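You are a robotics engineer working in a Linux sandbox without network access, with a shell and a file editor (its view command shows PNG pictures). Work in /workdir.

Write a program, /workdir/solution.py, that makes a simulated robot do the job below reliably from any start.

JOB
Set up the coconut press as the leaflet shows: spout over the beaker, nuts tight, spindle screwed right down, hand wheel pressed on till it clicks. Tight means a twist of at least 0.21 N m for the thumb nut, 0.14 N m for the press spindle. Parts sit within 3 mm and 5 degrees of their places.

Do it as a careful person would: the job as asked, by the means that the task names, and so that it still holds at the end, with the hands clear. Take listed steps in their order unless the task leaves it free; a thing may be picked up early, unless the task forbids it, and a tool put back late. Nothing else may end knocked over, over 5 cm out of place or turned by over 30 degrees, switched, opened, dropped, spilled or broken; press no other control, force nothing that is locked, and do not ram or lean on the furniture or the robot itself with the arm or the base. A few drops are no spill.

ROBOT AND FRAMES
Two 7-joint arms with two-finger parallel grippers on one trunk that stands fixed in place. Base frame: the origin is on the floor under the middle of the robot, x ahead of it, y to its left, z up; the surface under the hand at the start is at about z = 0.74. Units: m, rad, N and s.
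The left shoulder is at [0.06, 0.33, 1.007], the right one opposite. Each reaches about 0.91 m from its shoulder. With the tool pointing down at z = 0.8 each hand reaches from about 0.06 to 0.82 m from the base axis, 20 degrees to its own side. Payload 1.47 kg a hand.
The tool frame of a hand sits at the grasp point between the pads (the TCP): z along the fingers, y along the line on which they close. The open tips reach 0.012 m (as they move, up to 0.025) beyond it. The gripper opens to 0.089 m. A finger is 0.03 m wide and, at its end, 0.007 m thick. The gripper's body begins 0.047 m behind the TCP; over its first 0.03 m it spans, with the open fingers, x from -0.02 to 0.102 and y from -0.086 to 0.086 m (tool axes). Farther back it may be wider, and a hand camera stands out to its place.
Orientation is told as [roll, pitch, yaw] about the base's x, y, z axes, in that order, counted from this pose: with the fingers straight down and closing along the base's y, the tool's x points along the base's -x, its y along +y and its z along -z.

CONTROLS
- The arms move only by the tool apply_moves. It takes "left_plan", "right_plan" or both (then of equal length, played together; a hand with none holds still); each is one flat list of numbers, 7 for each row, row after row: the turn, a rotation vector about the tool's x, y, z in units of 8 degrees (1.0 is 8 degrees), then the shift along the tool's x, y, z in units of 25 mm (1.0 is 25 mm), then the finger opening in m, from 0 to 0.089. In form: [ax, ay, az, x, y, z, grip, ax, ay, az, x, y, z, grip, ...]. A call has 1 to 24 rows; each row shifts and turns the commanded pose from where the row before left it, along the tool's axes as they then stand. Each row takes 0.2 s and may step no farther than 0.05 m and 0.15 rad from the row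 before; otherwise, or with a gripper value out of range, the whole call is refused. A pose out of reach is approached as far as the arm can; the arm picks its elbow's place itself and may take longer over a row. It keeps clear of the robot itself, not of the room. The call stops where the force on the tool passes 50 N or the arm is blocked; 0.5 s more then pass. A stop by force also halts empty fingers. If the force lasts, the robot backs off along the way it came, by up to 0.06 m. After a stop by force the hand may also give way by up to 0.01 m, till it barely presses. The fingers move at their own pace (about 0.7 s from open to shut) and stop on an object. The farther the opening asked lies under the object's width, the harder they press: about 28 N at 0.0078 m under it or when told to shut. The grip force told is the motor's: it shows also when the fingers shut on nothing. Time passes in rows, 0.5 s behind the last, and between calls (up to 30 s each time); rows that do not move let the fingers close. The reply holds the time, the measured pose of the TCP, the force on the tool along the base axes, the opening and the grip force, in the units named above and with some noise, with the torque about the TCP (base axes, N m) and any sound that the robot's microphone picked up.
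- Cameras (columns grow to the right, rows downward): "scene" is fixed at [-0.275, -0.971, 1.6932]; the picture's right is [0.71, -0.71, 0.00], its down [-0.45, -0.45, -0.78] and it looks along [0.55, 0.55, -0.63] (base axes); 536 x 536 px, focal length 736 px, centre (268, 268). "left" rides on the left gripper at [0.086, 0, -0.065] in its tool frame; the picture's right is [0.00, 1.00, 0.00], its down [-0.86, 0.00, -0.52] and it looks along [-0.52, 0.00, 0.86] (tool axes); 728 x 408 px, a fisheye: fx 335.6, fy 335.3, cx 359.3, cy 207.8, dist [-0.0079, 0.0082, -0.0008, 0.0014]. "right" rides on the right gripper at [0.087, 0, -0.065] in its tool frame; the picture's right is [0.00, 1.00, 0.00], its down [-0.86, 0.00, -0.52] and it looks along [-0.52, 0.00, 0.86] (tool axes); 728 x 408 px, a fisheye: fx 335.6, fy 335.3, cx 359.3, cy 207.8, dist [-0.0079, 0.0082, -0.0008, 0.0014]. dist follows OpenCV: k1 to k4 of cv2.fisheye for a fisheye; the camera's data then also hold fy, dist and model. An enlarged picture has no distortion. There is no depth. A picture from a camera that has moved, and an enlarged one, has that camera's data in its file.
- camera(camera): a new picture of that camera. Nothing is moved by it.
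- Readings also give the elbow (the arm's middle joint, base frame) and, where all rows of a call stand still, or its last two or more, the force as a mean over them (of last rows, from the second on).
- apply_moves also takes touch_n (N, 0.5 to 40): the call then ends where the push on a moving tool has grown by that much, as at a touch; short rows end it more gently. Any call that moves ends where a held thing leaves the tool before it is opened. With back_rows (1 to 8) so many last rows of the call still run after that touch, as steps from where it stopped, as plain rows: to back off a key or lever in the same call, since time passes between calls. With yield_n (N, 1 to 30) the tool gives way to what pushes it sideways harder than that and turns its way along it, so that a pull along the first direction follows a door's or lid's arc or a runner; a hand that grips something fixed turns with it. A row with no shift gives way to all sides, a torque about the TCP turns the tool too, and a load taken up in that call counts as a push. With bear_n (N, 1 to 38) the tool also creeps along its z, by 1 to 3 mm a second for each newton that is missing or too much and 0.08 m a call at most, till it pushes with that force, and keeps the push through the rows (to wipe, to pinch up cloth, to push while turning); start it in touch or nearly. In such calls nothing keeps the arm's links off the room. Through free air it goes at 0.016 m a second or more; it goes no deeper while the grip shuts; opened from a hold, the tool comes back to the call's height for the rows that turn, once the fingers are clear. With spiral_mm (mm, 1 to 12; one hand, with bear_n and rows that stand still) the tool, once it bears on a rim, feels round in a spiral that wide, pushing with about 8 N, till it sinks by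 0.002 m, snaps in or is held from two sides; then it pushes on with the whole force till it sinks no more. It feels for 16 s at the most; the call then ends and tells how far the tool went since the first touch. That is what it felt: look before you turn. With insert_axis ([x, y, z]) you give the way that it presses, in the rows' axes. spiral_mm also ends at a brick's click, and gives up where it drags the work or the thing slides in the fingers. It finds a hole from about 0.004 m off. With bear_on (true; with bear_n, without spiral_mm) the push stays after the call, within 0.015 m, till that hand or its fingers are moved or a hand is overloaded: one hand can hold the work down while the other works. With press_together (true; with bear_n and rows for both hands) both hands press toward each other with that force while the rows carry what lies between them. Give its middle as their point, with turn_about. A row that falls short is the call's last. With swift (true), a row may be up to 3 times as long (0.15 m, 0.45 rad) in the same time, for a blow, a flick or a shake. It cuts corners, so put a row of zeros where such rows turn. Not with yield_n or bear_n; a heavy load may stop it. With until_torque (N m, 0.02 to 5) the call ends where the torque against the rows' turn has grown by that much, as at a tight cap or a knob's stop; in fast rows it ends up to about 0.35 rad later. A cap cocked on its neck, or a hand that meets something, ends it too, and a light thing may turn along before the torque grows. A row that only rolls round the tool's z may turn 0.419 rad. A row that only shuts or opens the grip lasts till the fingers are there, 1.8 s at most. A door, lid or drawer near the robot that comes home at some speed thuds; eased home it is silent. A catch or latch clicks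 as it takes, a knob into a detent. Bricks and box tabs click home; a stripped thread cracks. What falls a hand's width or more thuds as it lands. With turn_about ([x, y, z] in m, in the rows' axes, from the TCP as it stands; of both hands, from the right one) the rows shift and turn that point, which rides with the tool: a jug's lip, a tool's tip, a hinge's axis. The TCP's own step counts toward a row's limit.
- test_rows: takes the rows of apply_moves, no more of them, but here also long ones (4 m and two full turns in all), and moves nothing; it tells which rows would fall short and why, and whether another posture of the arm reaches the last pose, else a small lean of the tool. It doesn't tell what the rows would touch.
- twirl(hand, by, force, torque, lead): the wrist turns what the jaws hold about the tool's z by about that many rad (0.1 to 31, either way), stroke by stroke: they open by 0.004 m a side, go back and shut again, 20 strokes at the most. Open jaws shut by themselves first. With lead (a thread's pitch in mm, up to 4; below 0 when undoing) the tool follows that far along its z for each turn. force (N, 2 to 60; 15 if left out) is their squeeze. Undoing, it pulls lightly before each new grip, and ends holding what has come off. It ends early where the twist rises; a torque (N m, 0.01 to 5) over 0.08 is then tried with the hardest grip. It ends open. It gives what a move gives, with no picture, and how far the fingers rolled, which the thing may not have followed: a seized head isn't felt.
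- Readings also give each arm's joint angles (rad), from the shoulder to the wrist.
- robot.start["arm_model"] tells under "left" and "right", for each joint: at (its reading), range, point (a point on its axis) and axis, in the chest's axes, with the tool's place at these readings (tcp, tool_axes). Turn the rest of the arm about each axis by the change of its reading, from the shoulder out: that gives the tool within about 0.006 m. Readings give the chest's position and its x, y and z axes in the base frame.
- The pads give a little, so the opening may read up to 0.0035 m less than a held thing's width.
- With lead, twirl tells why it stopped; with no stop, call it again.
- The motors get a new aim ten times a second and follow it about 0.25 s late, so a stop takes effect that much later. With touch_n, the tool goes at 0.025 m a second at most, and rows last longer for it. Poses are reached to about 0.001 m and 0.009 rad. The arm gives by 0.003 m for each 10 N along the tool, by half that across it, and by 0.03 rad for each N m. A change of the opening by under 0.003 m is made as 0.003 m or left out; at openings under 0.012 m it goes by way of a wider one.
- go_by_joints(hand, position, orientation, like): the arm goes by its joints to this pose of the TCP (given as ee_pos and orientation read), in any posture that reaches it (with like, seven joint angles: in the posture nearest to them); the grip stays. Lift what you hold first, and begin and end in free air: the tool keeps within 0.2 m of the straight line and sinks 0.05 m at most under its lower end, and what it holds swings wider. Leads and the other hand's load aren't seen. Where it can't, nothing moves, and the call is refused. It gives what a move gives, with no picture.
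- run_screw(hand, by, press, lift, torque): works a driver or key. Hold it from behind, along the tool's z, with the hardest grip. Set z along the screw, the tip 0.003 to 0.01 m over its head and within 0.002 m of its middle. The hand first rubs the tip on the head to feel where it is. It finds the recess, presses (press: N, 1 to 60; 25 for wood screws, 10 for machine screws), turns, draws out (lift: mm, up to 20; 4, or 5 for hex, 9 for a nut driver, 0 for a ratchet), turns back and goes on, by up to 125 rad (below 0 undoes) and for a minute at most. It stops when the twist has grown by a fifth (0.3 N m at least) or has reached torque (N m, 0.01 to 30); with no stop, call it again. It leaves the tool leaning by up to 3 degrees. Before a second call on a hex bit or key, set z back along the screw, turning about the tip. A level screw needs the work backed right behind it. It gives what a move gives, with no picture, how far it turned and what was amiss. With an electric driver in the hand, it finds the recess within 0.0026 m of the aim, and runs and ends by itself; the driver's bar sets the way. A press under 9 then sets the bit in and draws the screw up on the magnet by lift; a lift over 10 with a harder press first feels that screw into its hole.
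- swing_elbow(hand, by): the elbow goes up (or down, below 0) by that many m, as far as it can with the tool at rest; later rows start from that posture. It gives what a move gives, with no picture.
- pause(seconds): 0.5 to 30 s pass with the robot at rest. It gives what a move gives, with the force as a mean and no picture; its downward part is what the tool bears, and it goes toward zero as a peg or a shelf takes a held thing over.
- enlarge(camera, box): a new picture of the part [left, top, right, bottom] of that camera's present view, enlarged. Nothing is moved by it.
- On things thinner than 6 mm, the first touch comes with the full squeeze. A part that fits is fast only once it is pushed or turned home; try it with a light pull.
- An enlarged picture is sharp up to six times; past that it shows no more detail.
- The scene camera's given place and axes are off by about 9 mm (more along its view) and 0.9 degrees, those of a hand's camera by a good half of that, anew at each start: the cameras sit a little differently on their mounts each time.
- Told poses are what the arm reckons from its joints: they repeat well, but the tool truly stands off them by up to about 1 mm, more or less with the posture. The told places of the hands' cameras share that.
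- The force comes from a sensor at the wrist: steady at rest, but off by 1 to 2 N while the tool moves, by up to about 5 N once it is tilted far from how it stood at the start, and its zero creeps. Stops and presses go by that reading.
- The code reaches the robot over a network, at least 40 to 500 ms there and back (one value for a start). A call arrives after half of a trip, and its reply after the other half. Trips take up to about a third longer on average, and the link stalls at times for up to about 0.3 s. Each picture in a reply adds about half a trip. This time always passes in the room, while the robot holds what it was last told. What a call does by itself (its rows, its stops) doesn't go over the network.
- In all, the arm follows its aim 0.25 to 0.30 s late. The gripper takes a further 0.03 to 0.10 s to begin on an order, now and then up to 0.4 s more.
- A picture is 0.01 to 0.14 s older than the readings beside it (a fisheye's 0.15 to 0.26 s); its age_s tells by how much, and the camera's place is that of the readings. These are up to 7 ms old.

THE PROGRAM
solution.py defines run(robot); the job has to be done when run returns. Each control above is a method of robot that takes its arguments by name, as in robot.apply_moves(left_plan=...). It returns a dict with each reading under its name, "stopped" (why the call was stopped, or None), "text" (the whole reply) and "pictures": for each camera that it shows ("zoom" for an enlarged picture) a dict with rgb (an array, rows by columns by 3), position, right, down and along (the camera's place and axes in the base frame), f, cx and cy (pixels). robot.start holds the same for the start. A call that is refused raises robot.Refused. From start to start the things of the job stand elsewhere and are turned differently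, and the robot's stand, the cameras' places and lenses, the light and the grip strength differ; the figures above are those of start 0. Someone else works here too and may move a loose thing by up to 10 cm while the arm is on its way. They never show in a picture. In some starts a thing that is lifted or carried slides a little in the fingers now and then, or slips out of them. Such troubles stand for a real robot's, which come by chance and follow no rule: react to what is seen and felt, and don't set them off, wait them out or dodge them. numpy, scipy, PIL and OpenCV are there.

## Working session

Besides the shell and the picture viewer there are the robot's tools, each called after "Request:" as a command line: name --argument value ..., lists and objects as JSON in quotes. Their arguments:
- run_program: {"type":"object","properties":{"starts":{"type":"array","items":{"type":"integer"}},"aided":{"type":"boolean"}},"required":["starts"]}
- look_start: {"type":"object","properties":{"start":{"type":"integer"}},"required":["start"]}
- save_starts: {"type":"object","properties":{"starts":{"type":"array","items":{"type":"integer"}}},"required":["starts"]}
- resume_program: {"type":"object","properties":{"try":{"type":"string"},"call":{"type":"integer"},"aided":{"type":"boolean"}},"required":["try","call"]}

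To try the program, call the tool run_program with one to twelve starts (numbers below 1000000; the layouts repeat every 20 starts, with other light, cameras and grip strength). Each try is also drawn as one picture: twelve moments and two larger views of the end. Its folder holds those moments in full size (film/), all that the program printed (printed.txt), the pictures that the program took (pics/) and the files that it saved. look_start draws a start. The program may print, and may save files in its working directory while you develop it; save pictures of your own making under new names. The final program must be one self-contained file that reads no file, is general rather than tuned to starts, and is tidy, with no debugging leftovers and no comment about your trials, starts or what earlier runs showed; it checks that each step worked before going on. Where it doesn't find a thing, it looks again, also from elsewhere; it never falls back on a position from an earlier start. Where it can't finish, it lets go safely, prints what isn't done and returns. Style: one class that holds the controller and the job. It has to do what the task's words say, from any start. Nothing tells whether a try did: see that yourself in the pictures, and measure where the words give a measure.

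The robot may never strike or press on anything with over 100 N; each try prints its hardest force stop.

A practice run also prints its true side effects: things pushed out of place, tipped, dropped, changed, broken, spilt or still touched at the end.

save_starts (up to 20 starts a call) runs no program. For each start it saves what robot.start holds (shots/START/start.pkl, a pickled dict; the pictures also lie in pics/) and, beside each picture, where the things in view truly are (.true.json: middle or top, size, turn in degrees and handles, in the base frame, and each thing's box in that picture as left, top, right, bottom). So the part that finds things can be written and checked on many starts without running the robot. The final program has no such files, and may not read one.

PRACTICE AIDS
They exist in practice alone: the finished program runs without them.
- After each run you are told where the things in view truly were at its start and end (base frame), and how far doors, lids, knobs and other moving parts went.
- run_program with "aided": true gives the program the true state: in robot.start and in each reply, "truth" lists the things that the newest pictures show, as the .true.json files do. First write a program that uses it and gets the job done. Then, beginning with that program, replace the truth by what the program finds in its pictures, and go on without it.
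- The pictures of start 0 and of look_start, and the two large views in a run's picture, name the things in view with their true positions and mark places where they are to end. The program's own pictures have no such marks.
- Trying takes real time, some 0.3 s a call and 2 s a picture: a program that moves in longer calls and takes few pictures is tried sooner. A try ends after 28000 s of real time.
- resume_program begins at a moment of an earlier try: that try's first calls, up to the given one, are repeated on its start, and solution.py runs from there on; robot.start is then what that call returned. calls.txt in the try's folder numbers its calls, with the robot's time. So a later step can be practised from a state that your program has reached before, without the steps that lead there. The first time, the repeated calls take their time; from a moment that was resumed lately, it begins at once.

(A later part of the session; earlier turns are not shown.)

```bash
cd /workdir && cat src/d_arm.py src/e_motion.py
```

```text
# -------------------------------------------------------------------------------- the arms

HANDS = {"left": 1, "right": -1}
OPEN = 0.089
TRAVEL_Z, REST_Z = 1.04, 1.07
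OTHER_ARM = 0.29
ELBOW_UP = np.array([0, 0, 0, 1.6, 0, 1.3, 0])
POSE_SCATTER = np.diag([0.35 * MM] * 3 + [0.003] * 3) ** 2


def tool_pose(state, hand):
    pose = shift(*state[f"{hand}_ee_pos"])
    pose[:3, :3] = Rotation.from_euler("xyz", state[f"{hand}_orientation"]).as_matrix()
    return pose @ turn(y=np.pi)


def describe_arm(start, hand):
    model, picture, aim = start["arm_model"][hand], start["pictures"][hand], tool_pose(start, hand)
    chest, tool = np.array(start["chest position"]), shift(*model["tcp"])
    tool[:3, :3] = np.transpose(model["tool_axes"])
    return SimpleNamespace(
        side=HANDS[hand], chest=chest, shoulder=chest + model["point"][0], tool=tool,
        points=np.array(model["point"]), axes=np.array(model["axis"]),
        joints=np.array(model["at"]), limits=np.array(model["range"]),
        lens=make_view(picture, None), mount=inverse(aim) @ camera_pose(picture),
        correction=np.eye(4), aim=aim, doubt=POSE_SCATTER, grip=OPEN)


def forward(arm, joints):
    """The tool pose and each joint's point and axis."""
    pose, points, axes = shift(*arm.chest), [], []
    for point, axis, angle in zip(arm.points, arm.axes, joints - arm.joints):
        points.append(apply(pose, point))
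        axes.append(pose[:3, :3] @ axis)
        link = turn(*axis * angle)
        link[:3, 3] = point - link[:3, :3] @ point
        pose = pose @ link
    return pose @ arm.tool, np.array(points), np.array(axes)


def bearing(arm, point):
    return np.arctan2(point[1] - arm.shoulder[1], point[0] - arm.shoulder[0])


def split_pose(arm, pose):
    """A tool pose as position, tilt from plumb and roll against the arm's own direction."""
    axis = np.cross([0, 0, -1], pose[:3, 2])
    tilt = axis * lean(pose) / (np.linalg.norm(axis) + 1e-12)
    roll = wrap(heading(turn(*-tilt) @ pose) - bearing(arm, pose[:3, 3]))
    return np.array([*pose[:3, 3], *tilt[:2], roll])


def join_pose(arm, x, y, z, tilt_x, tilt_y, roll):
    upright = pointing_down(0, 0, 0, roll + bearing(arm, (x, y)))
    return shift(x, y, z) @ turn(tilt_x, tilt_y) @ upright


def rest_pose(arm):
    return join_pose(arm, 0.36, 0.52 * arm.side, REST_Z, 0, 0, 0)


def solve_arm(arm, pose):
    """Elbow-up joint angles and joint points for a tool pose; None where it is out of reach."""
    joints = ELBOW_UP.copy()
    joints[0] = -arm.side * bearing(arm, pose[:3, 3])
    joints[6] = arm.side * split_pose(arm, pose)[5]
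    for _ in range(25):
        tool, points, axes = forward(arm, joints)
        error = np.r_[pose[:3, 3] - tool[:3, 3], rotation_vector(pose @ inverse(tool))]
        if np.linalg.norm(error) < 0.5 * MM:
            return joints, points
        jacobian = np.c_[np.cross(axes, tool[:3, 3] - points), axes].T * [1, 1, 0, 1, 1, 1, 1]
        step = jacobian.T @ np.linalg.solve(jacobian @ jacobian.T + 1e-5 * np.eye(6), error)
        joints = joints + step / max(1, np.abs(step).max() / 0.5)
    return None


def joint_room(arm, joints):
    """How far a posture is from the joints' ends, a straight elbow and a straight wrist."""
    ends = np.minimum(joints - arm.limits[:, 0], arm.limits[:, 1] - joints)
    return min(ends[:6].min() - 0.1, ends[6] - 0.25, joints[3] - 0.7, joints[5] - 0.4)


def within_reach(arm, pose, spare=0.0):
    """The pose, drawn toward the shoulder as far as is needed to reach it with ease."""
    wrist = apply(pose, [0, 0, -0.247]) - arm.shoulder
    away = np.linalg.norm(wrist[:2])
    excess = max(0, away + spare - 0.076 - np.sqrt(0.636 ** 2 - wrist[2] ** 2))
    return shift(*-wrist[:2] / away * excess) @ pose


def backed_off(arm, pose):
    return within_reach(arm, pose @ shift(z=-0.075))


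def lifted(pose):
    """The tool pose in which a part has just come off the table."""
    return raised(pose, 5 * MM) @ shift(z=-0.03)


def column(arm, pose, top=TRAVEL_Z):
    """Poses from a pose up to a height, as plumb as the arm's reach allows."""
    heights = np.linspace(pose[2, 3], top, int(np.ceil(max(0, top - pose[2, 3]) / 0.045)) + 1)
    return [pose, *[within_reach(arm, at_height(pose, z)) for z in heights[1:]]]


def lookout(arm, place, yaw, aside=0.02):
    """A pose high up, from which the hand's camera sees a place from one side."""
    return within_reach(arm, pointing_down(*place[:2, 3], TRAVEL_Z, yaw) @ shift(x=aside), 0.02)


def straight_path(arm, start, end, step):
    """Poses from start to end, one a row, rolling the way that the wrist's range allows."""
    a, b = split_pose(arm, start), split_pose(arm, end)
    swing = np.linalg.norm((b - a)[3:5]) + abs(
        b[5] - a[5] + wrap(bearing(arm, b) - bearing(arm, a)))
    count = int(np.ceil(max(1, np.linalg.norm((b - a)[:3]) / step, swing / 0.13)))
    while True:
        path = [join_pose(arm, *values) for values in np.linspace(a, b, count + 1)]
        if all(np.linalg.norm(rotation_vector(inverse(p) @ q)) < 0.14
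               for p, q in zip(path, path[1:])):
            return path[1:]
        count += 1


def path_through(arm, corners, step):
    return [pose for start, end in zip(corners, corners[1:])
            for pose in straight_path(arm, start, end, step)]


def strain(arm, tool, gap, solids, load=()):
    """How awkward a tool pose is; infinite where it is out of reach or hits something."""
    solved = arm.side * tool[1, 3] > -0.3 and solve_arm(arm, tool)
    if not solved or joint_room(arm, solved[0]) < 0:
        return np.inf
    joints, points = solved
    if np.linalg.norm(points[5, :2] - arm.shoulder[:2] * [1, -1]) < OTHER_ARM:
        return np.inf
    pads, body = placed(fingers(gap)[:4], tool), placed(fingers(gap)[4:] + GRIPPER, tool)
    close = clearance(pads + placed(load, tool), solids, 0.012)
    if close < MM or lowest(pads) < TABLE_Z + MM or lowest(body) < TABLE_Z + 0.01:
        return np.inf
    wide = clearance(body + rod(points[3], points[5], 55), solids)
    if wide < 4 * MM:
        return np.inf
    return (np.exp(-joint_room(arm, joints) / 0.15) + np.exp(-close / (4 * MM))
            + 3 * np.exp(-wide / 0.01) + 0.02 * joints[6] ** 2 + max(0, -arm.side * tool[1, 3]))


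# --------------------------------------------------------------------------------- the job

SURVEY_LINES = (0.5, 0.4, 0.58)
WIDE_SURVEY = (0.78, 0.56, 0.34, 0.12)
TOUCH = 4
SEATED = 2.5 * MM
SEARCH = [0j, *[radius * MM * np.exp(2j * np.pi * index / count)
                for radius, count in ((1.1, 6), (2.2, 10)) for index in range(count)]]
RELAY_COST = 2.5
MOST_LEAN = 65
ATTEMPTS, MOVES = 6, 5


class Trouble(Exception):
    """A step went wrong and is worth another try."""


class DeadEnd(Exception):
    """The job can't go on."""


class CoconutPress:
    """The controller and the job. One hand works at a time while the other waits at its side."""

    def __init__(self, robot):
        self.robot = robot
        self.state = robot.start
        self.arms = {hand: describe_arm(robot.start, hand) for hand in HANDS}
        self.hand = "left"
        self.load = None
        self.poses = {}
        self.unsure = {"spindle"}
        self.fitted = []
        self.shunned = []
        self.table = None
        self.heard = ""

    # ------------------------------------------------------------------------- moving

    @property
    def arm(self):
        return self.arms[self.hand]

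    @property
    def tool(self):
        return tool_pose(self.state, self.hand)

    def reading(self, what):
        return np.array(self.state[f"{self.hand}_{what}"])

    def solids(self, *without):
        return [solid for name, pose in self.poses.items() if name not in without
                for solid in placed(shape_of(name), pose)]

    def is_on_table(self, x, y):
        return cv2.pointPolygonTest(self.table, (x, y), False) > 0

    def carried(self, tool):
        return placed(shape_of(self.load.name), tool @ self.load.hold) if self.load else []

    def is_gripping(self):
        return self.reading("finger_force") > 0.8 and self.reading("finger_gap") > 1.5 * MM

    def is_holding(self):
        return (self.load and self.is_gripping()
                and abs(self.reading("finger_gap") - self.load.grasp.width) < 3.5 * MM)

    def has_reached(self, pose, within=0.01):
        return np.linalg.norm((self.tool - pose)[:3, 3]) < within

    def track_aim(self, aim=None):
        """Keeps a Kalman estimate of the commanded pose, from which the next rows count."""
        arm, tool = self.arm, self.tool
        if aim is None or not self.has_reached(aim, 5 * MM):
            arm.aim, arm.doubt = tool, 4 * POSE_SCATTER
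            return
        carry = np.eye(6)
        carry[:3, 3:] = np.cross((aim - arm.aim)[:3, 3], np.eye(3))
        doubt = carry @ arm.doubt @ carry.T + 0.02 * POSE_SCATTER
        gain = doubt @ inverse(doubt + POSE_SCATTER)
        step = gain @ np.r_[(tool - aim)[:3, 3], rotation_vector(tool @ inverse(aim))]
        arm.aim = shift(*aim[:3, 3]) @ nudge(step) @ shift(*-aim[:3, 3]) @ aim
        arm.doubt = doubt - gain @ doubt

    def follow(self, path, **options):
        """Moves through the poses of a path; tells whether it got to the end unstopped."""
        alarms = 0
        while path:
            poses, plan = path[:24], []
            for before, after in zip([self.arm.aim, *poses], poses):
                step = inverse(before) @ after
                plan += [*rotation_vector(step) / (8 * DEG), *step[:3, 3] / 0.025, self.arm.grip]
            options[f"{self.hand}_plan"] = np.round(plan, 6).tolist()
            self.state = self.robot.apply_moves(**options)
            self.heard += self.state.get("heard") or ""
            stopped = self.state["stopped"]
            self.track_aim(None if stopped else poses[-1])
            if not stopped:
                path = path[24:] if self.has_reached(poses[-1]) else []
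            elif "left the tool" in stopped and self.is_holding() and alarms < 4:
                alarms += 1
                path = path[np.argmin([np.linalg.norm(pose - self.tool) for pose in poses]):]
            else:
                return False
        return True

    def move(self, *waypoints, step=0.03, **options):
        path = path_through(self.arm, [self.arm.aim, *waypoints], step)
        return self.follow(path + path[-1:], **options)

    def go(self, *waypoints, step=0.03, within=0.01):
        """A move through free air, which has to arrive."""
        if not self.move(*waypoints, step=step):
            raise Trouble(self.state["stopped"])
        if waypoints and not self.has_reached(waypoints[-1], within):
            raise Trouble("the arm fell short of its aim")

    def detour(self, goal):
        """A tool pose by way of which the load passes around things rather than over them."""
        load, peaks = edge_points(self.carried(np.eye(4))), edge_points(self.solids(), 0.012)
        start, end = (apply(tool, load.mean(0))[:2] for tool in (self.arm.aim, goal))
        width = np.linalg.norm(apply(goal, load)[:, :2] - end, axis=1).max() + 0.022
        offsets = [radius * np.array([np.cos(angle), np.sin(angle)])
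                   for radius in (0.11, 0.18, 0.26) for angle in np.arange(0, 360, 15) * DEG]
        for offset in sorted([np.zeros(2), *offsets],
                             key=lambda by: ruggedness(peaks, (start, end + by, end), width)):
            via = shift(*offset) @ goal
            if not offset.any() or (self.is_on_table(*end + offset) and np.isfinite(
                    strain(self.arm, raised(via, 0.03), self.arm.grip, []))):
                return via

    def travel(self, goal):
        """Goes up, across and down, clear of everything; a load is kept as low as may be."""
        def clear_height(pose):
            for z in max(level, pose[2, 3]) + np.arange(0, 0.35, 0.01):
                tool = within_reach(arm, at_height(pose, z))
                moving = placed(hand, tool) + self.carried(tool)
                if z > REST_Z or min(lowest(moving) - TABLE_Z, clearance(moving, solids)) > 0.02:
                    break
            return z

        arm, solids, hand = self.arm, self.solids(), fingers(self.arm.grip) + GRIPPER
        level = (min if self.load else max)(arm.aim[2, 3], goal[2, 3])
        corners = [arm.aim, self.detour(goal), goal] if self.load else [arm.aim, goal]
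        way = path_through(arm, [at_height(pose, level) for pose in corners], 0.025)
        way = [arm.aim, *way[:-1], goal]
        least = ndimage.maximum_filter1d([clear_height(pose) for pose in way], 3)
        heights = np.minimum(np.maximum.accumulate(least), np.maximum.accumulate(least[::-1])[::-1])
        self.go(*column(arm, arm.aim, heights[0])[1:])
        self.go(*[within_reach(arm, at_height(pose, z)) for pose, z in zip(way, heights)][1:])
        self.go(*column(arm, goal, heights[-1])[-2::-1])

        self.arm.grip = opening
        self.follow([self.arm.aim])

    def use(self, hand):
        if hand != self.hand:
            self.rest()
            self.hand = hand

    def rest(self):
        self.go(*column(self.arm, self.arm.aim, REST_Z), within=np.inf)
        self.go(rest_pose(self.arm), within=np.inf)
        self.straighten()

    def straighten(self):
        """Brings the arm to its own side, with the elbow up and the wrist in mid range."""
        rest = rest_pose(self.arm)
        angles = Rotation.from_matrix((rest @ turn(y=np.pi))[:3, :3]).as_euler("xyz")
        self.state = self.robot.go_by_joints(
            hand=self.hand, position=rest[:3, 3].tolist(), orientation=angles.tolist(),
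            like=solve_arm(self.arm, rest)[0].tolist())
        self.track_aim()
```

```bash
cd /workdir && cat src/f_seeing.py src/g_plan.py
```

```text
    # ------------------------------------------------------------------------- seeing

    def look(self, solids=None):
        """A view from the working hand's camera, enlarged on some solids if that pays."""
        arm = self.arm
        self.state = self.robot.pause(seconds=0.5)
        arm.lens.pose = self.tool @ arm.mount @ arm.correction
        frame = solids and frame_around(arm.lens, solids)
        if frame:
            picture = self.robot.enlarge(camera=self.hand, box=frame)["pictures"]["zoom"]
        else:
            picture = self.robot.camera(camera=self.hand)["pictures"][self.hand]
        return make_view(picture, camera_pose(picture) @ arm.correction,
                         placed(fingers(self.reading("finger_gap")), self.tool))

    def look_from(self, pose, solids=None):
        self.travel(pose)
        if self.arm.grip != OPEN:
            self.set_grip(OPEN)
        return self.look(solids)

    def survey(self, x, ys=(0.54, 0.33, 0.12)):
        """For each hand, views of its half of the table from a line across it."""
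        views = {}
        for hand in sorted(HANDS, key=lambda other: other != self.hand):
            self.use(hand)
            side = self.arm.side
            poses = [pointing_down(x, side * y, 1.06, side * 90 * DEG) for y in ys]
            views[hand] = [self.look_from(within_reach(self.arm, pose)) for pose in poses]
        return views

    def calibrate_camera(self):
        """Measures how the working hand's camera sits on its mount; returns the change."""
        for rolls in ((150, 80, -80, -150), (-125, -45, 45, 125), (160, 100, 0, -100, -160)):
            base = self.poses["base"]
            foot, shape = base @ FOOT[0].frame, placed(SHAPES["base"], base)
            yaws = bearing(self.arm, foot[:3, 3]) + np.multiply(rolls, self.arm.side * DEG)
            views = [self.look_from(lookout(self.arm, foot, yaw, 0.05), shape) for yaw in yaws]
            change, base, score = calibrate(views, base)
            if score > 0.54:
                self.arm.correction = self.arm.correction @ change
                self.poses["base"] = base
                return change
        raise Trouble("the base doesn't look as it should from all sides")

    def take_stock(self, x):
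        """Finds everything on the table."""
        self.poses = {}
        survey = self.survey(x)
        views = [view for hand in survey for view in survey[hand]]
        base, score = find_base(views)
        if score < 0.2:
            raise Trouble("the base was not found")
        self.poses["base"] = base
        for hand in reversed(survey):
            self.use(hand)
            change = self.calibrate_camera()
            for view in survey[hand]:
                view.pose = view.pose @ change
        self.poses["leaflet"] = find_leaflet(views)
        for name in STANDING:
            if not self.find(name, views) and name in PARTS:
                raise Trouble(f"the {name} was not found")
        under = at_height(self.poses["cake"], TABLE_Z)
        self.poses["dish"] = best_nearby(
            showing(behind(views, self.solids()), under), SHAPES["dish"],
            [under @ turn(z=yaw * DEG) for yaw in YAWS["dish"]], 6 * MM, 3 * MM)
        self.table = cv2.convexHull(np.float32([pose[:2, 3] for pose in self.poses.values()]))
        self.poses["spindle"] = lying(glittering_spots(behind(views, self.solids()), 1)[0])

    def find(self, name, views):
        """Seeks an upright thing in wide views, notes its pose and tells whether it is there."""
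        pose, score = find_standing(behind(views, self.solids(name)), kind(name))
        found = score > 1.15 * least_score(name)
        if found:
            self.poses[name] = pose
        return found

    def look_around(self, current):
        """Looks over the table again, in case the press or a part that waits has been moved."""
        views, known = sum(self.survey(SURVEY_LINES[0]).values(), []), self.poses["base"]
        base, score = find_base(views)
        if score > max(0.2, 1.5 * settle(showing(views, known), SHAPES["base"], known, LEVEL)[1]):
            for name in ("base", *self.fitted):
                self.poses[name] = base @ inverse(known) @ self.poses[name]
        for name in STANDING:
            if name not in (current, *self.fitted):
                self.find(name, views)

    def look_closely(self, spot, solids, yaws=(125, 235)):
        """Views of a spot from several sides, by a hand that gets there with ease."""
        if self.arm.side * spot[1, 3] < -0.1:
            self.use("left" if spot[1, 3] > 0 else "right")
        return [self.look_from(lookout(self.arm, spot, heading(spot) + yaw * DEG), solids)
                for yaw in yaws]

    def inspect(self, name, spot):
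        """How a part would lie at a spot, and the score for it being there."""
        solids, size = self.solids(name), np.abs(edge_points(shape_of(name))).max() / MM
        spot = standing(*spot[:2, 3], floor_under(solids, *spot[:2, 3]), heading(spot))
        if name == "spindle":
            views = self.look_closely(spot, placed(SHAPES["spindle"], lying(spot)))
            return find_spindle(behind(views, solids))
        views = self.look_closely(spot, placed([tube(size, 0, 50)], spot))
        return find_fallen(behind(views, solids), kind(name), spot)

    def find_again(self, name):
        """Seeks a part where it was last, then around there, then all over the table."""
        def searches():
            yield [last]
            views = self.look_closely(last, None, (0, 120, 240))
            yield likely_spots(behind(views, self.solids(name)), kind(name), last, 0.17)
            for line in ((0.5,), (0.38, WIDE_SURVEY), (0.62, WIDE_SURVEY)):
                views = sum(self.survey(*line).values(), [])
                yield likely_spots(behind(views, self.solids(name)), kind(name), last, np.inf)

        last = standing(*apply(self.poses[name], edge_points(shape_of(name))).mean(0)[:2],
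                        yaw=heading(self.poses[name]))
        demands, best = np.multiply((1.8, 1.4, 1.15, 1.15, 1.15), least_score(name)), (None, 0)
        for spots, demand in zip(searches(), demands):
            for spot in spots:
                if best[1] <= demands[0]:
                    best = max(best, self.inspect(name, spot), key=lambda fit: fit[1])
            if best[1] > demand:
                self.poses[name] = best[0]
                return
        raise DeadEnd(f"the {name} is nowhere to be seen")

    def measure(self, name, view, span=4 * MM, spread=LEVEL, demand=1.0):
        """Corrects the pose of a thing that should be about where it is known to be."""
        views = behind([view], self.solids(name) + self.carried(self.tool))
        shape, known = shape_of(name), self.poses[name]
        fits = [settle(views, shape, guess, spread, 2 * MM)
                for guess in (known, best_nearby(views, shape, [known], span, MM))]
        pose, score = max(fits, key=lambda fit: fit[1])
        if name == "pan" and name not in self.fitted:
            pose, score = settle(views, shape, best_turn(views, shape, pose), spread, MM)
        if score < demand * least_score(name):
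            raise Trouble(f"the {name} is not where it was")
        self.poses[name] = pose
        return score

    def look_at(self, name):
        return self.look(placed(shape_of(name), self.poses[name]))

    def measure_hold(self, view):
        load = self.load
        shape, view = shape_of(load.name), behind([view], self.solids())[0]
        squash = 1 - self.reading("finger_gap") / 2 / shape[0].half[1] if load.name == "cake" else 0
        hold, score = settle_in_hand(view, shape, self.tool, load.hold, squash)
        if score < least_score(load.name):
            raise Trouble(f"the {load.name} doesn't sit in the fingers as it should")
        load.hold = hold
        return score

    def seat(self, name):
        return self.poses[PARTS[name].parent] @ PARTS[name].seat

    def sits_at(self, name, seats, views):
        """Whether views show a part level in one of some seats; notes its pose if they show it."""
        shape, views = shape_of(name), behind(views, self.solids(name))
        guess = best_nearby(views, shape, seats, (12 if name == "cake" else 4) * MM, MM)
        if name == "pan":
            guess = best_turn(views, shape, guess)
        pose, score = settle(views, shape, guess, LEVEL, 2 * MM)
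        free, free_score = settle(views, shape, pose, FREE)
        askew = (name != "cake" and free_score > 1.15 * score
                 and (tilt_of(free) > 2.5 or abs((free - pose)[2, 3]) > SEATED))
        if (free_score if askew else score) < least_score(name):
            return False
        self.poses[name] = free if askew else pose
        self.unsure.discard(name)
        turned = name == "pan" and abs(heading(inverse(seats[0]) @ pose)) > 3 * DEG
        return apart(pose, seats[0]) < SEATED and not turned and not askew

    def is_seated(self, name, sunk=0.0):
        """Looks whether a part sits in its place and, where it seems not to, from two more sides.

        A threaded part is expected to have sunk by so much, but may sit anywhere on its thread.
        """
        seat, thread = self.seat(name), PARTS[name].thread
        shape = placed(shape_of(name), raised(seat, -sunk))
        if apart(self.tool, seat) < 0.1 and self.sits_at(name, [raised(seat, -sunk)],
                                                         [self.look(shape)]):
            return True
        self.unsure.add(name)
        depths = np.linspace(0, thread.travel, 15) if thread else [0]
        return self.sits_at(name, [raised(seat, -depth) for depth in depths],
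                            self.look_closely(seat, shape))

    # ----------------------------------------------------------------------- planning

    def in_press(self, name, pose):
        return np.linalg.norm((pose - self.seat(name))[:3, 3]) < 0.025

    def best_spin(self, name, pose, hand, grasp):
        """The least strain with which a hand can hold a part at a pose, and the spin for it."""
        arm, part, seated = self.arms[hand], PARTS[name], self.in_press(name, pose)
        solids = self.solids(name, "basket" if name == "cake" and seated else None)
        gap = grasp.release if seated else grasp.opening
        load, best = placed(shape_of(name)[:3], inverse(grasp.pose)), (np.inf, None)
        for spin in part.spins:
            tool = pose @ spin @ grasp.pose
            if tilt_of(tool) < 180 - MOST_LEAN:
                continue
            empty = [tool, tool @ shift(z=-0.035), *column(arm, backed_off(arm, tool))]
            laden = column(arm, raised(tool, part.free) if seated else lifted(tool))
            worst = sum(3 for other in self.shunned if np.linalg.norm(tool - other) < 0.5)
            for stops, held in ((empty, []), (laden[::2], load)):
                for stop in stops:
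                    if worst < best[0]:
                        worst = max(worst, strain(arm, stop, gap, solids, held))
            if worst < best[0]:
                best = worst, spin
        return best

    def best_move(self, name, source, goal, known, more_grasps=()):
        """The easiest way for one hand to bring a part from one pose to another, if any."""
        def end(pose, hand, grasp):
            key = pose.tobytes(), hand, id(grasp)
            if key not in known:
                known[key] = self.best_spin(name, pose, hand, grasp)
            return known[key]

        best = SimpleNamespace(cost=np.inf)
        for grasp, hand in itertools.product([*PARTS[name].grasps, *more_grasps], HANDS):
            cost = grasp.cost + 0.1 * (hand != self.hand)
            for pose in (goal, source) if self.in_press(name, goal) else (source, goal):
                cost += end(pose, hand, grasp)[0] if cost < best.cost else 0
            if cost < best.cost:
                best = SimpleNamespace(cost=cost, hand=hand, grasp=grasp, goal=goal,
                                       take=end(source, hand, grasp)[1],
                                       give=end(goal, hand, grasp)[1])
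        return best

    def free_places(self, name, near, tilt=0):
        """Poses in which a part could rest on a bare part of the table, the handiest first."""
        shape, solids = shape_of(name), self.solids(name)
        spots = np.array([(x, y, TABLE_Z + 5 * MM) for x, y in GRID[:, ::3, ::3].reshape(2, -1).T
                          if self.is_on_table(x, y)])
        merits = (np.minimum(distance_to(solids, spots), 0.11) - 0.2 * np.abs(spots[:, 0] - 0.47)
                  - 0.1 * np.linalg.norm(spots[:, :2] - near[:2, 3], axis=1))
        for _ in range(10):
            spot = spots[merits.argmax()]
            merits[np.linalg.norm(spots - spot, axis=1) < 0.06] = -np.inf
            for place in ways_to_rest(kind(name), standing(*spot[:2]), tilt, 45):
                if clearance(placed(shape, place), solids) > 0.01:
                    yield place

    def plan_righting(self, name):
        """A move that puts a fallen part down upright, or at least nearer to it."""
        source, known, ways = self.poses[name], {}, FALLEN_GRASPS.get(kind(name), [])
        tilts = 0, 55 if name in ("bar", "plate") else 30, 90
        for tilt, hover in itertools.product(tilts, (0, 4 * MM)):
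            if tilt < min(90, tilt_of(source) - 20) or tilt in RESTING_TILTS[kind(name)]:
                places = itertools.islice(self.free_places(name, source, tilt), 16 if tilt else 8)
                moves = [self.best_move(name, source, raised(place, hover), known, ways)
                         for place in places]
                if any(np.isfinite(move.cost) for move in moves):
                    return min(moves, key=lambda move: move.cost)
        raise Trouble(f"the {name} has fallen so that no hand can right it")

    def plan(self, name):
        """The next move of a part: to its seat, or to a place from which that is much easier."""
        source, seat, known = self.poses[name], self.seat(name), {}
        if name != "spindle" and tilt_of(source) > 25:
            return self.plan_righting(name)
        best = self.best_move(name, source, seat, known)
        least = best.cost - RELAY_COST
        for index, place in enumerate(self.free_places(name, source) if least > 1 else []):
            if index >= 16 and np.isfinite(least):
                break
            onward = self.best_move(name, place, seat, known)
            if onward.cost < least:
                move = self.best_move(name, source, place, known)
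                if move.cost + onward.cost < least:
                    best, least = move, move.cost + onward.cost
        if np.isinf(least):
            raise Trouble(f"the {name} lies where no hand can take it")
        return best
```

```bash
cd /workdir && cat src/h_job.py; cat mk.sh ed.py dev_log.py dev_drop.py st.sh raw.sh rl.py
```

```text
    # ------------------------------------------------------------- picking and placing

    def reach_for(self, name, aim):
        """Brings the open fingers around a part, correcting the aim by sight on the way."""
        self.travel(backed_off(self.arm, aim()))
        self.measure(name, self.look_at(name), 10 * MM)
        self.move(aim() @ shift(z=-0.05), aim(), step=5 * MM, touch_n=TOUCH)
        if not self.has_reached(aim(), 2 * MM):
            self.shunned.append(aim())
            raise Trouble(f"the fingers didn't get around the {name}")
        if self.state["stopped"]:
            self.go(raised(self.arm.aim, MM))
        self.measure(name, self.look_at(name), demand=0.6)

    def pick(self, name, move):
        def aim():
            return self.poses[name] @ move.take @ grasp.pose

        grasp, seated = move.grasp, self.in_press(name, self.poses[name])
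        self.use(move.hand)
        self.set_grip(grasp.release if seated else grasp.opening)
        self.reach_for(name, aim)
        offset = (inverse(self.tool) @ aim())[:3, 3] * [1, 0, 1]
        for spare in (12.4, 9.3, 6.2, 3.1, 0) if grasp.squeeze else (0,):
            self.set_grip(min(grasp.opening, grasp.squeeze + spare * MM))
        self.load = SimpleNamespace(name=name, grasp=grasp, source=self.poses.pop(name),
                                    hold=shift(*offset) @ inverse(grasp.pose))
        taken = self.arm.aim
        lift = raised(taken, PARTS[name].free if seated else 5 * MM)
        if not self.is_holding() or not self.move(lift, step=5 * MM, touch_n=3 * TOUCH):
            self.release()
            raise Trouble(f"the {name} doesn't come up with the fingers")
        if not seated:
            self.go(lifted(taken), step=0.015)

    def sink(self, goal):
        """Lowers the load as long as it gives; returns how far above the goal it came to rest."""
        while True:
            before = self.tool[2, 3]
            free = self.move(raised(goal, -1.5 * MM), step=3 * MM, touch_n=TOUCH)
            if not self.is_holding():
                raise Trouble(f"the {self.load.name} slipped out")
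            height = self.tool[2, 3] - goal[2, 3]
            if free or height < SEATED or before - self.tool[2, 3] < 1.5 * MM:
                return height
            goal = at_height(self.tool, goal[2, 3])

    def insert(self, name, move):
        """Brings the load down into its seat, feeling around where it comes to rest too high."""
        def aim():
            return self.seat(name) @ move.give @ inverse(self.load.hold)

        def take_aim(span):
            view = self.look(placed(shape_of(name), self.seat(name)) + self.carried(self.tool)
                             + placed(shape_of(part.parent), self.poses[part.parent]))
            self.measure_hold(view)
            spread = (2, 2, 2, 0, 0, 1) if lean(self.tool) > 40 * DEG else LEVEL
            self.measure(part.parent, view, span, spread)

        part = PARTS[name]
        self.travel(raised(aim(), part.free + 0.012))
        for span in (5 * MM, 2 * MM):
            take_aim(span)
            self.go(raised(aim(), part.free), step=5 * MM)
        if name == "cake":
            return self.lower_cake(aim())
        height = self.sink(raised(aim(), 2 * MM * (name == "plate")))
        for offset in SEARCH:
            if height < SEATED:
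                return None
            self.go(raised(self.arm.aim, 3 * MM))
            self.measure_hold(self.look(self.carried(self.tool)))
            goal = shift(offset.real, offset.imag) @ aim()
            self.go(at_height(goal, self.arm.aim[2, 3]))
            height = self.sink(goal)
        self.go(raised(aim(), part.free))
        raise Trouble(f"the {name} doesn't go into its place")

    def lower_cake(self, goal):
        """Lowers the cake as deep into the basket as the fingers can open there."""
        deepest = self.poses["basket"][2, 3] + 51 * MM + tip_reach(self.load.grasp.width)
        goal = at_height(goal, max(goal[2, 3], deepest))
        self.move(goal, step=4 * MM, touch_n=TOUCH)
        if self.tool[2, 3] - goal[2, 3] > 6 * MM:
            raise Trouble("the cake doesn't go into the basket")

    def release(self):
        """Opens the fingers and draws them back; in the basket they first come off its wall."""
        load, self.load = self.load, None
        self.poses[load.name] = self.tool @ load.hold
        self.set_grip(load.grasp.release)
        if load.name == "cake":
            self.set_grip(load.grasp.width if self.in_press("cake", self.poses["cake"]) else OPEN)
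        self.withdraw()

    def withdraw(self):
        self.go(self.arm.aim @ shift(z=-0.03), backed_off(self.arm, self.arm.aim), step=8 * MM,
                within=np.inf)

    def lay_down(self, place):
        """Puts the load on a bare place on the table."""
        goal = place @ inverse(self.load.hold)
        self.travel(lifted(goal))
        self.move(raised(goal, 5 * MM), raised(goal, -MM), step=4 * MM, touch_n=TOUCH)
        self.release()

    def free_hand(self):
        """After a trouble: puts down what the hand still holds and gets clear."""
        if self.load and self.is_gripping():
            name, grasp, source = self.load.name, self.load.grasp, self.load.source
            up = column(self.arm, self.arm.aim, self.arm.aim[2, 3] + PARTS[name].free)
            if not self.move(*up, step=5 * MM, touch_n=3 * TOUCH):
                return self.release()
            back = [] if self.in_press(name, source) else [source]
            for place in itertools.chain(back, self.free_places(name, self.tool)):
                cost, spin = self.best_spin(name, place, self.hand, grasp)
                if np.isfinite(cost):
                    return self.lay_down(place @ spin)
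            raise Trouble(f"there is no room to put the {name} down")
        if self.load:
            return self.release()
        if self.is_gripping():
            self.set_grip(min(OPEN, self.reading("finger_gap") + 0.012))
        self.withdraw()

    def hover_over(self, name):
        """Brings the finger tips just over a part's top; returns the pose in which they touch."""
        pose, tips = self.poses[name], ON_TOP[name]
        strains = {hand: self.best_spin(name, pose, hand, tips) for hand in HANDS}
        self.use(min(HANDS, key=lambda hand: strains[hand][0] + (hand != self.hand)))
        if np.isinf(strains[self.hand][0]):
            raise Trouble(f"no hand gets at the {name}")
        top = pose @ strains[self.hand][1] @ tips.pose
        self.set_grip(tips.opening)
        self.travel(backed_off(self.arm, top))
        self.move(raised(top, 0.02), raised(top, 3 * MM), step=4 * MM, touch_n=TOUCH)
        return top

    def press_home(self):
        """Pushes on the middle of the wheel, harder each time, till it clicks."""
        self.hover_over("wheel")
        self.move(raised(self.arm.aim, -0.012), step=2 * MM, touch_n=TOUCH)
        for force in (14, 22, 30, 36, 40):
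            if self.move(raised(self.arm.aim, -0.036), step=1.6 * MM, touch_n=force):
                self.move(raised(self.arm.aim, 0.036), step=4 * MM)
            if "snap" in self.heard or "click" in self.heard:
                return self.withdraw()
        raise Trouble("the wheel doesn't click")

    def centre_cake(self):
        """Slides the cake to the middle of the basket with the finger tips lightly on its top."""
        top = self.hover_over("cake")
        unloaded = self.reading("force")[2]
        while self.reading("force")[2] < unloaded + 2.2 and self.tool[2, 3] > top[2, 3] - 8 * MM:
            self.go(raised(self.arm.aim, -0.4 * MM))
        offset = (self.seat("cake") - self.poses["cake"])[:2, 3]
        self.go(shift(*offset) @ self.arm.aim, step=0.5 * MM)
        self.withdraw()

    def place(self, name):
        """Brings a part into its seat, by way of the table if it has to be taken anew."""
        for _ in range(MOVES):
            if apart(self.poses[name], self.seat(name)) < 0.025 and self.is_seated(name):
                return
            if name in self.unsure:
                self.find_again(name)
            self.unsure.add(name)
            if name == "cake" and self.in_press(name, self.poses[name]):
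                self.centre_cake()
                continue
            move = self.plan(name)
            self.pick(name, move)
            if self.in_press(name, move.goal):
                self.insert(name, move)
                self.release()
            else:
                self.lay_down(move.goal @ move.give)
        raise Trouble(f"the {name} doesn't stay in its place")

    # ----------------------------------------------------------------------- screwing

    def plan_strokes(self, name):
        """The hand, grasp, first yaw and length of the longest free stroke around a thread."""
        thread, centre = PARTS[name].thread, shift(*self.poses[name][:3, 3])
        solids, best = self.solids(name), SimpleNamespace(merit=0)
        for grasp, hand in itertools.product(thread.grasps, HANDS):
            arm = self.arms[hand]
            yaws = bearing(arm, centre[:3, 3]) + np.arange(135, -136, -15) * DEG
            strains = [max(strain(arm, raised(centre, z) @ turn(z=yaw) @ grasp.pose,
                                  grasp.release, solids) for z in (0.02, -thread.travel))
                       for yaw in yaws]
            for first, last in itertools.combinations(range(len(yaws)), 2):
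                cost = max(strains[first:last + 1]) + 3 * grasp.cost + 0.3 * (hand != self.hand)
                if (last - first) / (3 + cost) > best.merit:
                    best = SimpleNamespace(merit=(last - first) / (3 + cost), hand=hand,
                                           grasp=grasp, yaw=yaws[first],
                                           angle=yaws[first] - yaws[last])
        if not best.merit:
            raise Trouble(f"no hand can turn the {name}")
        return best

    def twist(self, grasp, angle, pitch=0.0, **options):
        """Turns the hand clockwise about the gripped part's axis, following a thread's pitch."""
        row = 0.14 if lean(grasp.pose) > DEG else 0.3 if pitch else 0.4
        axis = self.arm.aim @ inverse(grasp.pose)
        angles = np.linspace(0, angle, int(np.ceil(abs(angle) / row)) + 2)[1:]
        return self.follow([axis @ standing(0, 0, -pitch * by / (2 * np.pi), -by) @ grasp.pose
                            for by in angles], **options)

    def torque_about(self, name):
        lever = (self.tool - self.poses[name])[:3, 3]
        return (self.reading("moment") + np.cross(lever, self.reading("force")))[2]

    def tighten(self, name, strokes, unloaded):
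        """Turns on in small steps and tells whether the twist got well over the one asked."""
        thread, torques = PARTS[name].thread, [0, 0]
        for _ in range(min(14, int(strokes.angle / 0.08))):
            self.twist(strokes.grasp, 0.08, thread.pitch / 2)
            torques.append(self.torque_about(name) - unloaded)
            if np.mean(torques[-3:]) > 1.35 * thread.torque:
                break
        return sorted(torques)[-2] > 1.15 * thread.torque

    def screw(self, name):
        """Turns a part down its thread, stroke by stroke, till it is tight."""
        def first_grip():
            x, y, z = *self.poses[name][:2, 3], top - min(sunk, thread.travel)
            return standing(x, y, z, strokes.yaw) @ grasp.pose

        thread, strokes = PARTS[name].thread, self.plan_strokes(name)
        grasp, top, stiff = strokes.grasp, self.seat(name)[2, 3], False
        sunk, advance = top - self.poses[name][2, 3], thread.pitch * strokes.angle / (2 * np.pi)
        self.use(strokes.hand)
        self.set_grip(grasp.opening)
        self.reach_for(name, first_grip)
        while sunk < 1.5 * thread.travel + 4 * advance:
            self.go(first_grip())
            unloaded, start = self.torque_about(name), self.arm.aim
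            self.set_grip(grasp.squeeze)
            if stiff and self.tighten(name, strokes, unloaded):
                self.set_grip(grasp.opening)
                self.withdraw()
                if (self.is_seated(name, thread.travel)
                        and self.poses[name][2, 3] < top - thread.travel + SEATED):
                    return
                raise Trouble(f"the {name} is tight but not down")
            stiff = not stiff and not self.twist(grasp, strokes.angle, thread.pitch,
                                                 until_torque=0.6 * thread.torque)
            sunk += advance
            self.set_grip(grasp.release)
            rolls = [split_pose(self.arm, pose)[5] for pose in (self.arm.aim, start)]
            self.twist(grasp, rolls[0] - rolls[1])
        raise Trouble(f"the {name} doesn't get tight")

    # ------------------------------------------------------------------------ the job

    def get_ready(self):
        for self.hand in reversed(HANDS):
            self.follow([at_height(self.tool, z) for z in np.linspace(self.tool[2, 3], REST_Z, 6)])
            self.straighten()
        for x in SURVEY_LINES[:-1]:
            try:
                return self.take_stock(x)
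            except Trouble as trouble:
                print(f"Looking again: {trouble}.")
        self.take_stock(SURVEY_LINES[-1])

    def fit(self, name):
        """Puts a part in its place and makes it fast, starting anew when something goes wrong."""
        self.shunned, self.heard = [], ""
        for attempt in range(ATTEMPTS):
            try:
                if attempt:
                    self.free_hand()
                    self.rest()
                    self.look_around(name)
                self.place(name)
                if PARTS[name].thread:
                    self.screw(name)
                if name == "wheel":
                    self.press_home()
                return self.fitted.append(name)
            except (Trouble, self.robot.Refused) as trouble:
                print(f"Trouble with the {name}: {trouble}.")
        raise DeadEnd(f"the {name} could not be fitted")

    def set_up(self):
        try:
            self.get_ready()
            for name in PARTS:
                self.fit(name)
            print("The press is set up.")
        except (Trouble, DeadEnd, self.robot.Refused) as reason:
            missing = ", ".join(name for name in PARTS if name not in self.fitted)
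            print(f"Stopped: {reason}. Not done: {missing}.")
        try:
            self.free_hand()
            self.rest()
        except (Trouble, self.robot.Refused) as trouble:
            print(f"The {self.hand} hand could not be brought clear: {trouble}.")


def run(robot):
    CoconutPress(robot).set_up()
#!/bin/bash
cd /workdir; cat src/*.py dev_log.py > solution.py; python3 -m py_compile solution.py && awk 'length>100{print FILENAME": "FNR" long"}' src/*.py
import glob
def sub(a,b,count=1):
    hits=[f for f in sorted(glob.glob('/workdir/src/*.py')) if a in open(f).read()]
    n=sum(open(f).read().count(a) for f in hits)
    assert n==count,(n,a)
    for f in hits:
        s=open(f).read(); open(f,'w').write(s.replace(a,b))
def redef(name,text):
    """replace a whole def"""
    import re
    for f in sorted(glob.glob('/workdir/src/*.py')):
        L=open(f).read().split('\n')
        for i,l in enumerate(L):
            m=re.match(r'( *)def '+name+r'\(',l)
            if m:
                j=i+1
                while j<len(L) and (not L[j].strip() or len(L[j])-len(L[j].lstrip())>len(m[1])): j+=1
                k=j
                while not L[j-1].strip(): j-=1
                if text is None: L[i:k]=[]
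                else: L[i:j]=text.strip('\n').split('\n')
                open(f,'w').write('\n'.join(L)); return
    raise KeyError(name)


import pickle,time,traceback
np.set_printoptions(precision=1,suppress=True,linewidth=200)
T0=time.time(); LOG=open('log.txt','w'); TRUTH={}; SNAP={}
def say(*a): print(*a,file=LOG,flush=True)
CENTRE={'base':(0,-.0313,.098),'pan':(0,-.015,.013),'beaker':(0,0,.0205),'basket':(0,0,.031),'cake':(0,0,.024),'plate':(0,0,.019),'bar':(0,0,.0105),'nut':(0,0,.008),'spindle':(0,0,.0365),'wheel':(0,0,.016),'holder':(0,0,.015)}
def terr(name,pose):
    T=[t for t in TRUTH.get('now',[]) if t['name'].split()[-1]==kind(name)]
    if not T or kind(name) not in CENTRE: return f'at {(pose[:3,3]-[0,0,.74])*1000} lean {lean(pose)/DEG:.1f}'
    c=apply(pose,CENTRE[kind(name)]); t=min(T,key=lambda t:np.linalg.norm(c-t['centre']))
    y=f" yaw {wrap(heading(pose)-t['yaw']*DEG)/DEG:.1f}" if name in('pan','base') else ''
    return f"err {(c-t['centre'])*1000} lean {lean(pose)/DEG:.1f}/{t['tilt']}{y} true {t['centre']}"
class Spy:
    def __init__(s,robot): s.r=robot; s.start=robot.start; s.Refused=robot.Refused; s.n=0; s.t=0
    def __getattr__(s,name):
        def call(**k):
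            r=getattr(s.r,name)(**k); s.n+=1; s.t=r.get('time_s',s.t)
            h=k.get('hand') or ('left' if 'left_plan' in k else 'right' if 'right_plan' in k else None)
            o={a:(round(b,3) if isinstance(b,float) else b) for a,b in k.items() if a not in('left_plan','right_plan','hand','like','position','orientation')}
            if h:
                x={a:b for a,b in r.items() if not a.startswith(('left','right','chest','text','pictures','truth','time_s','stopped ')) and b is not None}
                say(f"  #{s.n} t{s.t:.0f} {name[:5]} {h[0]} {o or ''} p",np.array(r[h+'_ee_pos'])*1000-[0,0,740],'o',r[h+'_orientation'],'F',r[h+'_force'],'M',r[h+'_moment'],'g',round(r[h+'_finger_gap']*1000,1),r[h+'_finger_force'],'J',np.array(r[h+'_joint angles']),x or '')
            elif name!='pause':
                say(f"  #{s.n} {name} {o}"); TRUTH['now']=r.get('truth') or []
                j=s.job; SNAP[s.n]=dict(hand=j.hand,tool=j.tool,gap=float(j.reading('finger_gap')),poses=dict(j.poses),load=j.load and SimpleNamespace(**vars(j.load)),corr={h:j.arms[h].correction for h in HANDS},truth=TRUTH['now'],table=j.table,fitted=list(j.fitted))
            return r
        return call
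def traced(fn,before=None,after=None):
    def call(j,*a,**k):
        if before: say(f'#{j.robot.n} t{j.robot.t:.0f}/{time.time()-T0:.0f} >',fn.__name__,before(j,*a,**k))
        t=time.process_time()
        try: r=fn(j,*a,**k)
        except (Trouble,DeadEnd) as e:
            say(f'#{j.robot.n} !!',fn.__name__,e); raise
        if after: say(f'#{j.robot.n} <',fn.__name__,after(j,r,*a,**k),f'({time.process_time()-t:.1f}s)')
        return r
    setattr(CoconutPress,fn.__name__,call)
C_=CoconutPress
for f_ in (C_.place,C_.screw,C_.find_again): traced(f_,lambda j,n,*a,**k:n)
traced(C_.free_hand,lambda j:'')
traced(C_.take_stock,lambda j,x:x)
traced(C_.calibrate_camera,None,lambda j,r:f"{j.hand} {r[:3,3]*1000} {rotation_vector(r)*1000} "+terr('base',j.poses['base']))
traced(C_.measure,None,lambda j,r,n,*a,**k:f'{n} {r:.2f} '+terr(n,j.poses[n]))
traced(C_.measure_hold,None,lambda j,r,*a:f"{j.load.name} {r:.2f} slid {(j.load.hold-inverse(j.load.grasp.pose))[:3,3]*1000} {rotation_vector(j.load.hold@j.load.grasp.pose)/DEG} "+terr(j.load.name,j.tool@j.load.hold))
traced(C_.is_seated,None,lambda j,r,n,*a:f"{n} {r} off {(j.poses[n]-j.seat(n))[:3,3]*1000} {FITS[-2:]} "+terr(n,j.poses[n]))
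traced(C_.inspect,None,lambda j,r,n,s:f"{r[1]:.2f} at {s[:2,3]*1000} "+(f"tilt {tilt_of(r[0]):.0f} "+terr(n,r[0]) if r[1] else ''))
traced(C_.look_around,lambda j,n:n,lambda j,r,n:terr('base',j.poses['base']))
traced(C_.centre_cake,lambda j:'')
traced(C_.press_home,lambda j:'')
FOUND=[]
def find_fallen(*a,_f=find_fallen):
    r=_f(*a); FOUND.append(round(r[1],2)); return r
def find_spindle(*a,_f=find_spindle):
    r=_f(*a); FOUND.append(round(r[1],2)); return r
def find_standing(v,w,_f=find_standing):
    r=_f(v,w)
    if r[1]<.45: say('weak',w,round(r[1],2))
    return r
traced(C_.plan,None,lambda j,r,n:f"{n} {r.hand} grasp {[g is r.grasp for g in PARTS[n].grasps+FALLEN_GRASPS.get(kind(n),[])].index(True)} cost {r.cost:.2f} take {heading(r.take)/DEG:.0f} give {heading(r.give)/DEG:.0f} {'' if j.in_press(n,r.goal) else 'RELAY '+str(r.goal[:3,3]*1000)+str(round(tilt_of(r.goal)))}")
traced(C_.plan_strokes,None,lambda j,r,n:f"{n} {r.hand} pitch {lean(r.grasp.pose)/DEG:.0f} angle {r.angle:.1f}")
traced(C_.sink,None,lambda j,r,*a:f'{r*1000:.1f}')
traced(C_.tighten,None,lambda j,r,*a:f'{r}')
FITS=[]
def settle(*a,_f=settle,**k):
    p,s=_f(*a,**k); FITS.append(f'{s:.2f} z{p[2,3]*1000-740:.1f} l{lean(p)/DEG:.1f}'); return p,s
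def calibrate(*a,_f=calibrate):
    r=_f(*a); say('calib score',round(r[2],3)); return r
def run(robot):
    spy=Spy(robot); spy.job=j=CoconutPress(spy)
    try: j.set_up()
    except Exception: say(traceback.format_exc()); print(traceback.format_exc()[-400:])
    pickle.dump(SNAP,open('snap.pkl','wb'))


def run(robot,_run=run):
    rng=np.random.default_rng(int(abs(sum(robot.start['left_ee_pos'])+sum(robot.start['right_ee_pos']))*1e4)+int(robot.start['pictures']['left']['f']*100))
    names=['beaker','pan','basket','cake','plate','plate','bar','first nut','second nut','spindle','spindle','wheel','wheel']
    todo=set(rng.choice(names,3)); say('DROPS',todo); print('drops',*todo)
    travel,go=C_.travel,C_.go
    def travel2(j,goal):
        j.cut=j.load and j.load.name in todo and apart(goal@j.load.hold,j.seat(j.load.name))<.01 and (goal,rng.uniform(.01,.09))
        try: travel(j,goal)
        finally: j.cut=None
    def go2(j,*w,**k):
        if getattr(j,'cut',None) and w and apart(w[-1],j.cut[0])<j.cut[1]:
            i=[apart(p,j.cut[0])<j.cut[1] for p in w].index(True); go(j,*w[:max(i,1)]); n=j.load.name
            todo.discard(n); say('DROP',n,((j.tool@j.load.hold)-j.seat(n))[:3,3]*1000); j.set_grip(min(OPEN,j.load.grasp.width+.02)); raise Trouble('test drop')
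        go(j,*w,**k)
    C_.travel,C_.go=travel2,go2
    global ATTEMPTS; ATTEMPTS=4
    _run(robot)
#!/bin/bash
# st.sh run from-pattern [to-pattern]
for d in runs/$1*; do echo "== $d"; grep -v '^  ' $d/log.txt | sed 's/ true \[[^]]*\]//; s/ lean 0.0\/0//; s/ ([0-9.]*s)$//' | awk -v a="${2:-.}" -v b="${3:-@@@}" '$0~a{f=1} f&&$0~b{exit} f' | cut -c1-170; done
#!/bin/bash
# raw.sh run from to
awk -v a=$2 -v b=$3 '{n=$1; sub("#","",n); if(n+0>=a && n+0<=b) print}' runs/$1/log.txt | grep -v " enlarge " | sed 's/stopped in row \([0-9]*\) ([a-z]* hand): the force on the tool changed by as much as was asked[^}]*/touch \1/; s/ J \[[^]]*\]//; s/ apply / /' | cut -c1-${4:-230}
from lib import *
import json,time
from PIL import Image
class Run:
    def __init__(s,name):
        s.dir=glob.glob(f'/workdir/runs/{name}')[0]; s.snap=pickle.load(open(s.dir+'/snap.pkl','rb'))
        fs=sorted([f for f in glob.glob(s.dir+'/pics/*.png') if '/000_' not in f],key=lambda f:int(f.split('/')[-1].split('_')[0]))
        assert len(fs)==len(s.snap),(len(fs),len(s.snap))
        s.file=dict(zip(sorted(s.snap),fs))
    def get(s,n):
        n=max(k for k in s.snap if k<=n); d=SimpleNamespace(**s.snap[n]); f=s.file[n]
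        p=json.load(open(f[:-4]+'.json')); p['rgb']=np.array(Image.open(f).convert('RGB'))
        d.view=make_view(p,camera_pose(p)@d.corr[d.hand],placed(fingers(d.gap),d.tool)); d.file=f; d.n=n
        d.solids=lambda *w:[x for k,q in d.poses.items() if k not in w for x in placed(shape_of(k),q)]
        return d
CENTRE={'base':(0,-.0313,.098),'pan':(0,-.015,.013),'beaker':(0,0,.0205),'basket':(0,0,.031),'cake':(0,0,.024),'plate':(0,0,.019),'bar':(0,0,.0105),'nut':(0,0,.008),'spindle':(0,0,.0365),'wheel':(0,0,.016),'holder':(0,0,.015)}
def truth_of(d,name,pose):
    T=[t for t in d.truth if t['name'].split()[-1]==kind(name)]
    c=apply(pose,CENTRE[kind(name)]); return min(T,key=lambda t:np.linalg.norm(c-t['centre'])) if T else None
def terr(d,name,pose):
    t=truth_of(d,name,pose)
    if t is None: return np.full(5,np.nan)
    return np.round(np.r_[(apply(pose,CENTRE[kind(name)])-t['centre'])*1000,wrap(heading(pose)-t['yaw']*DEG)/DEG,lean(pose)/DEG],1)
```

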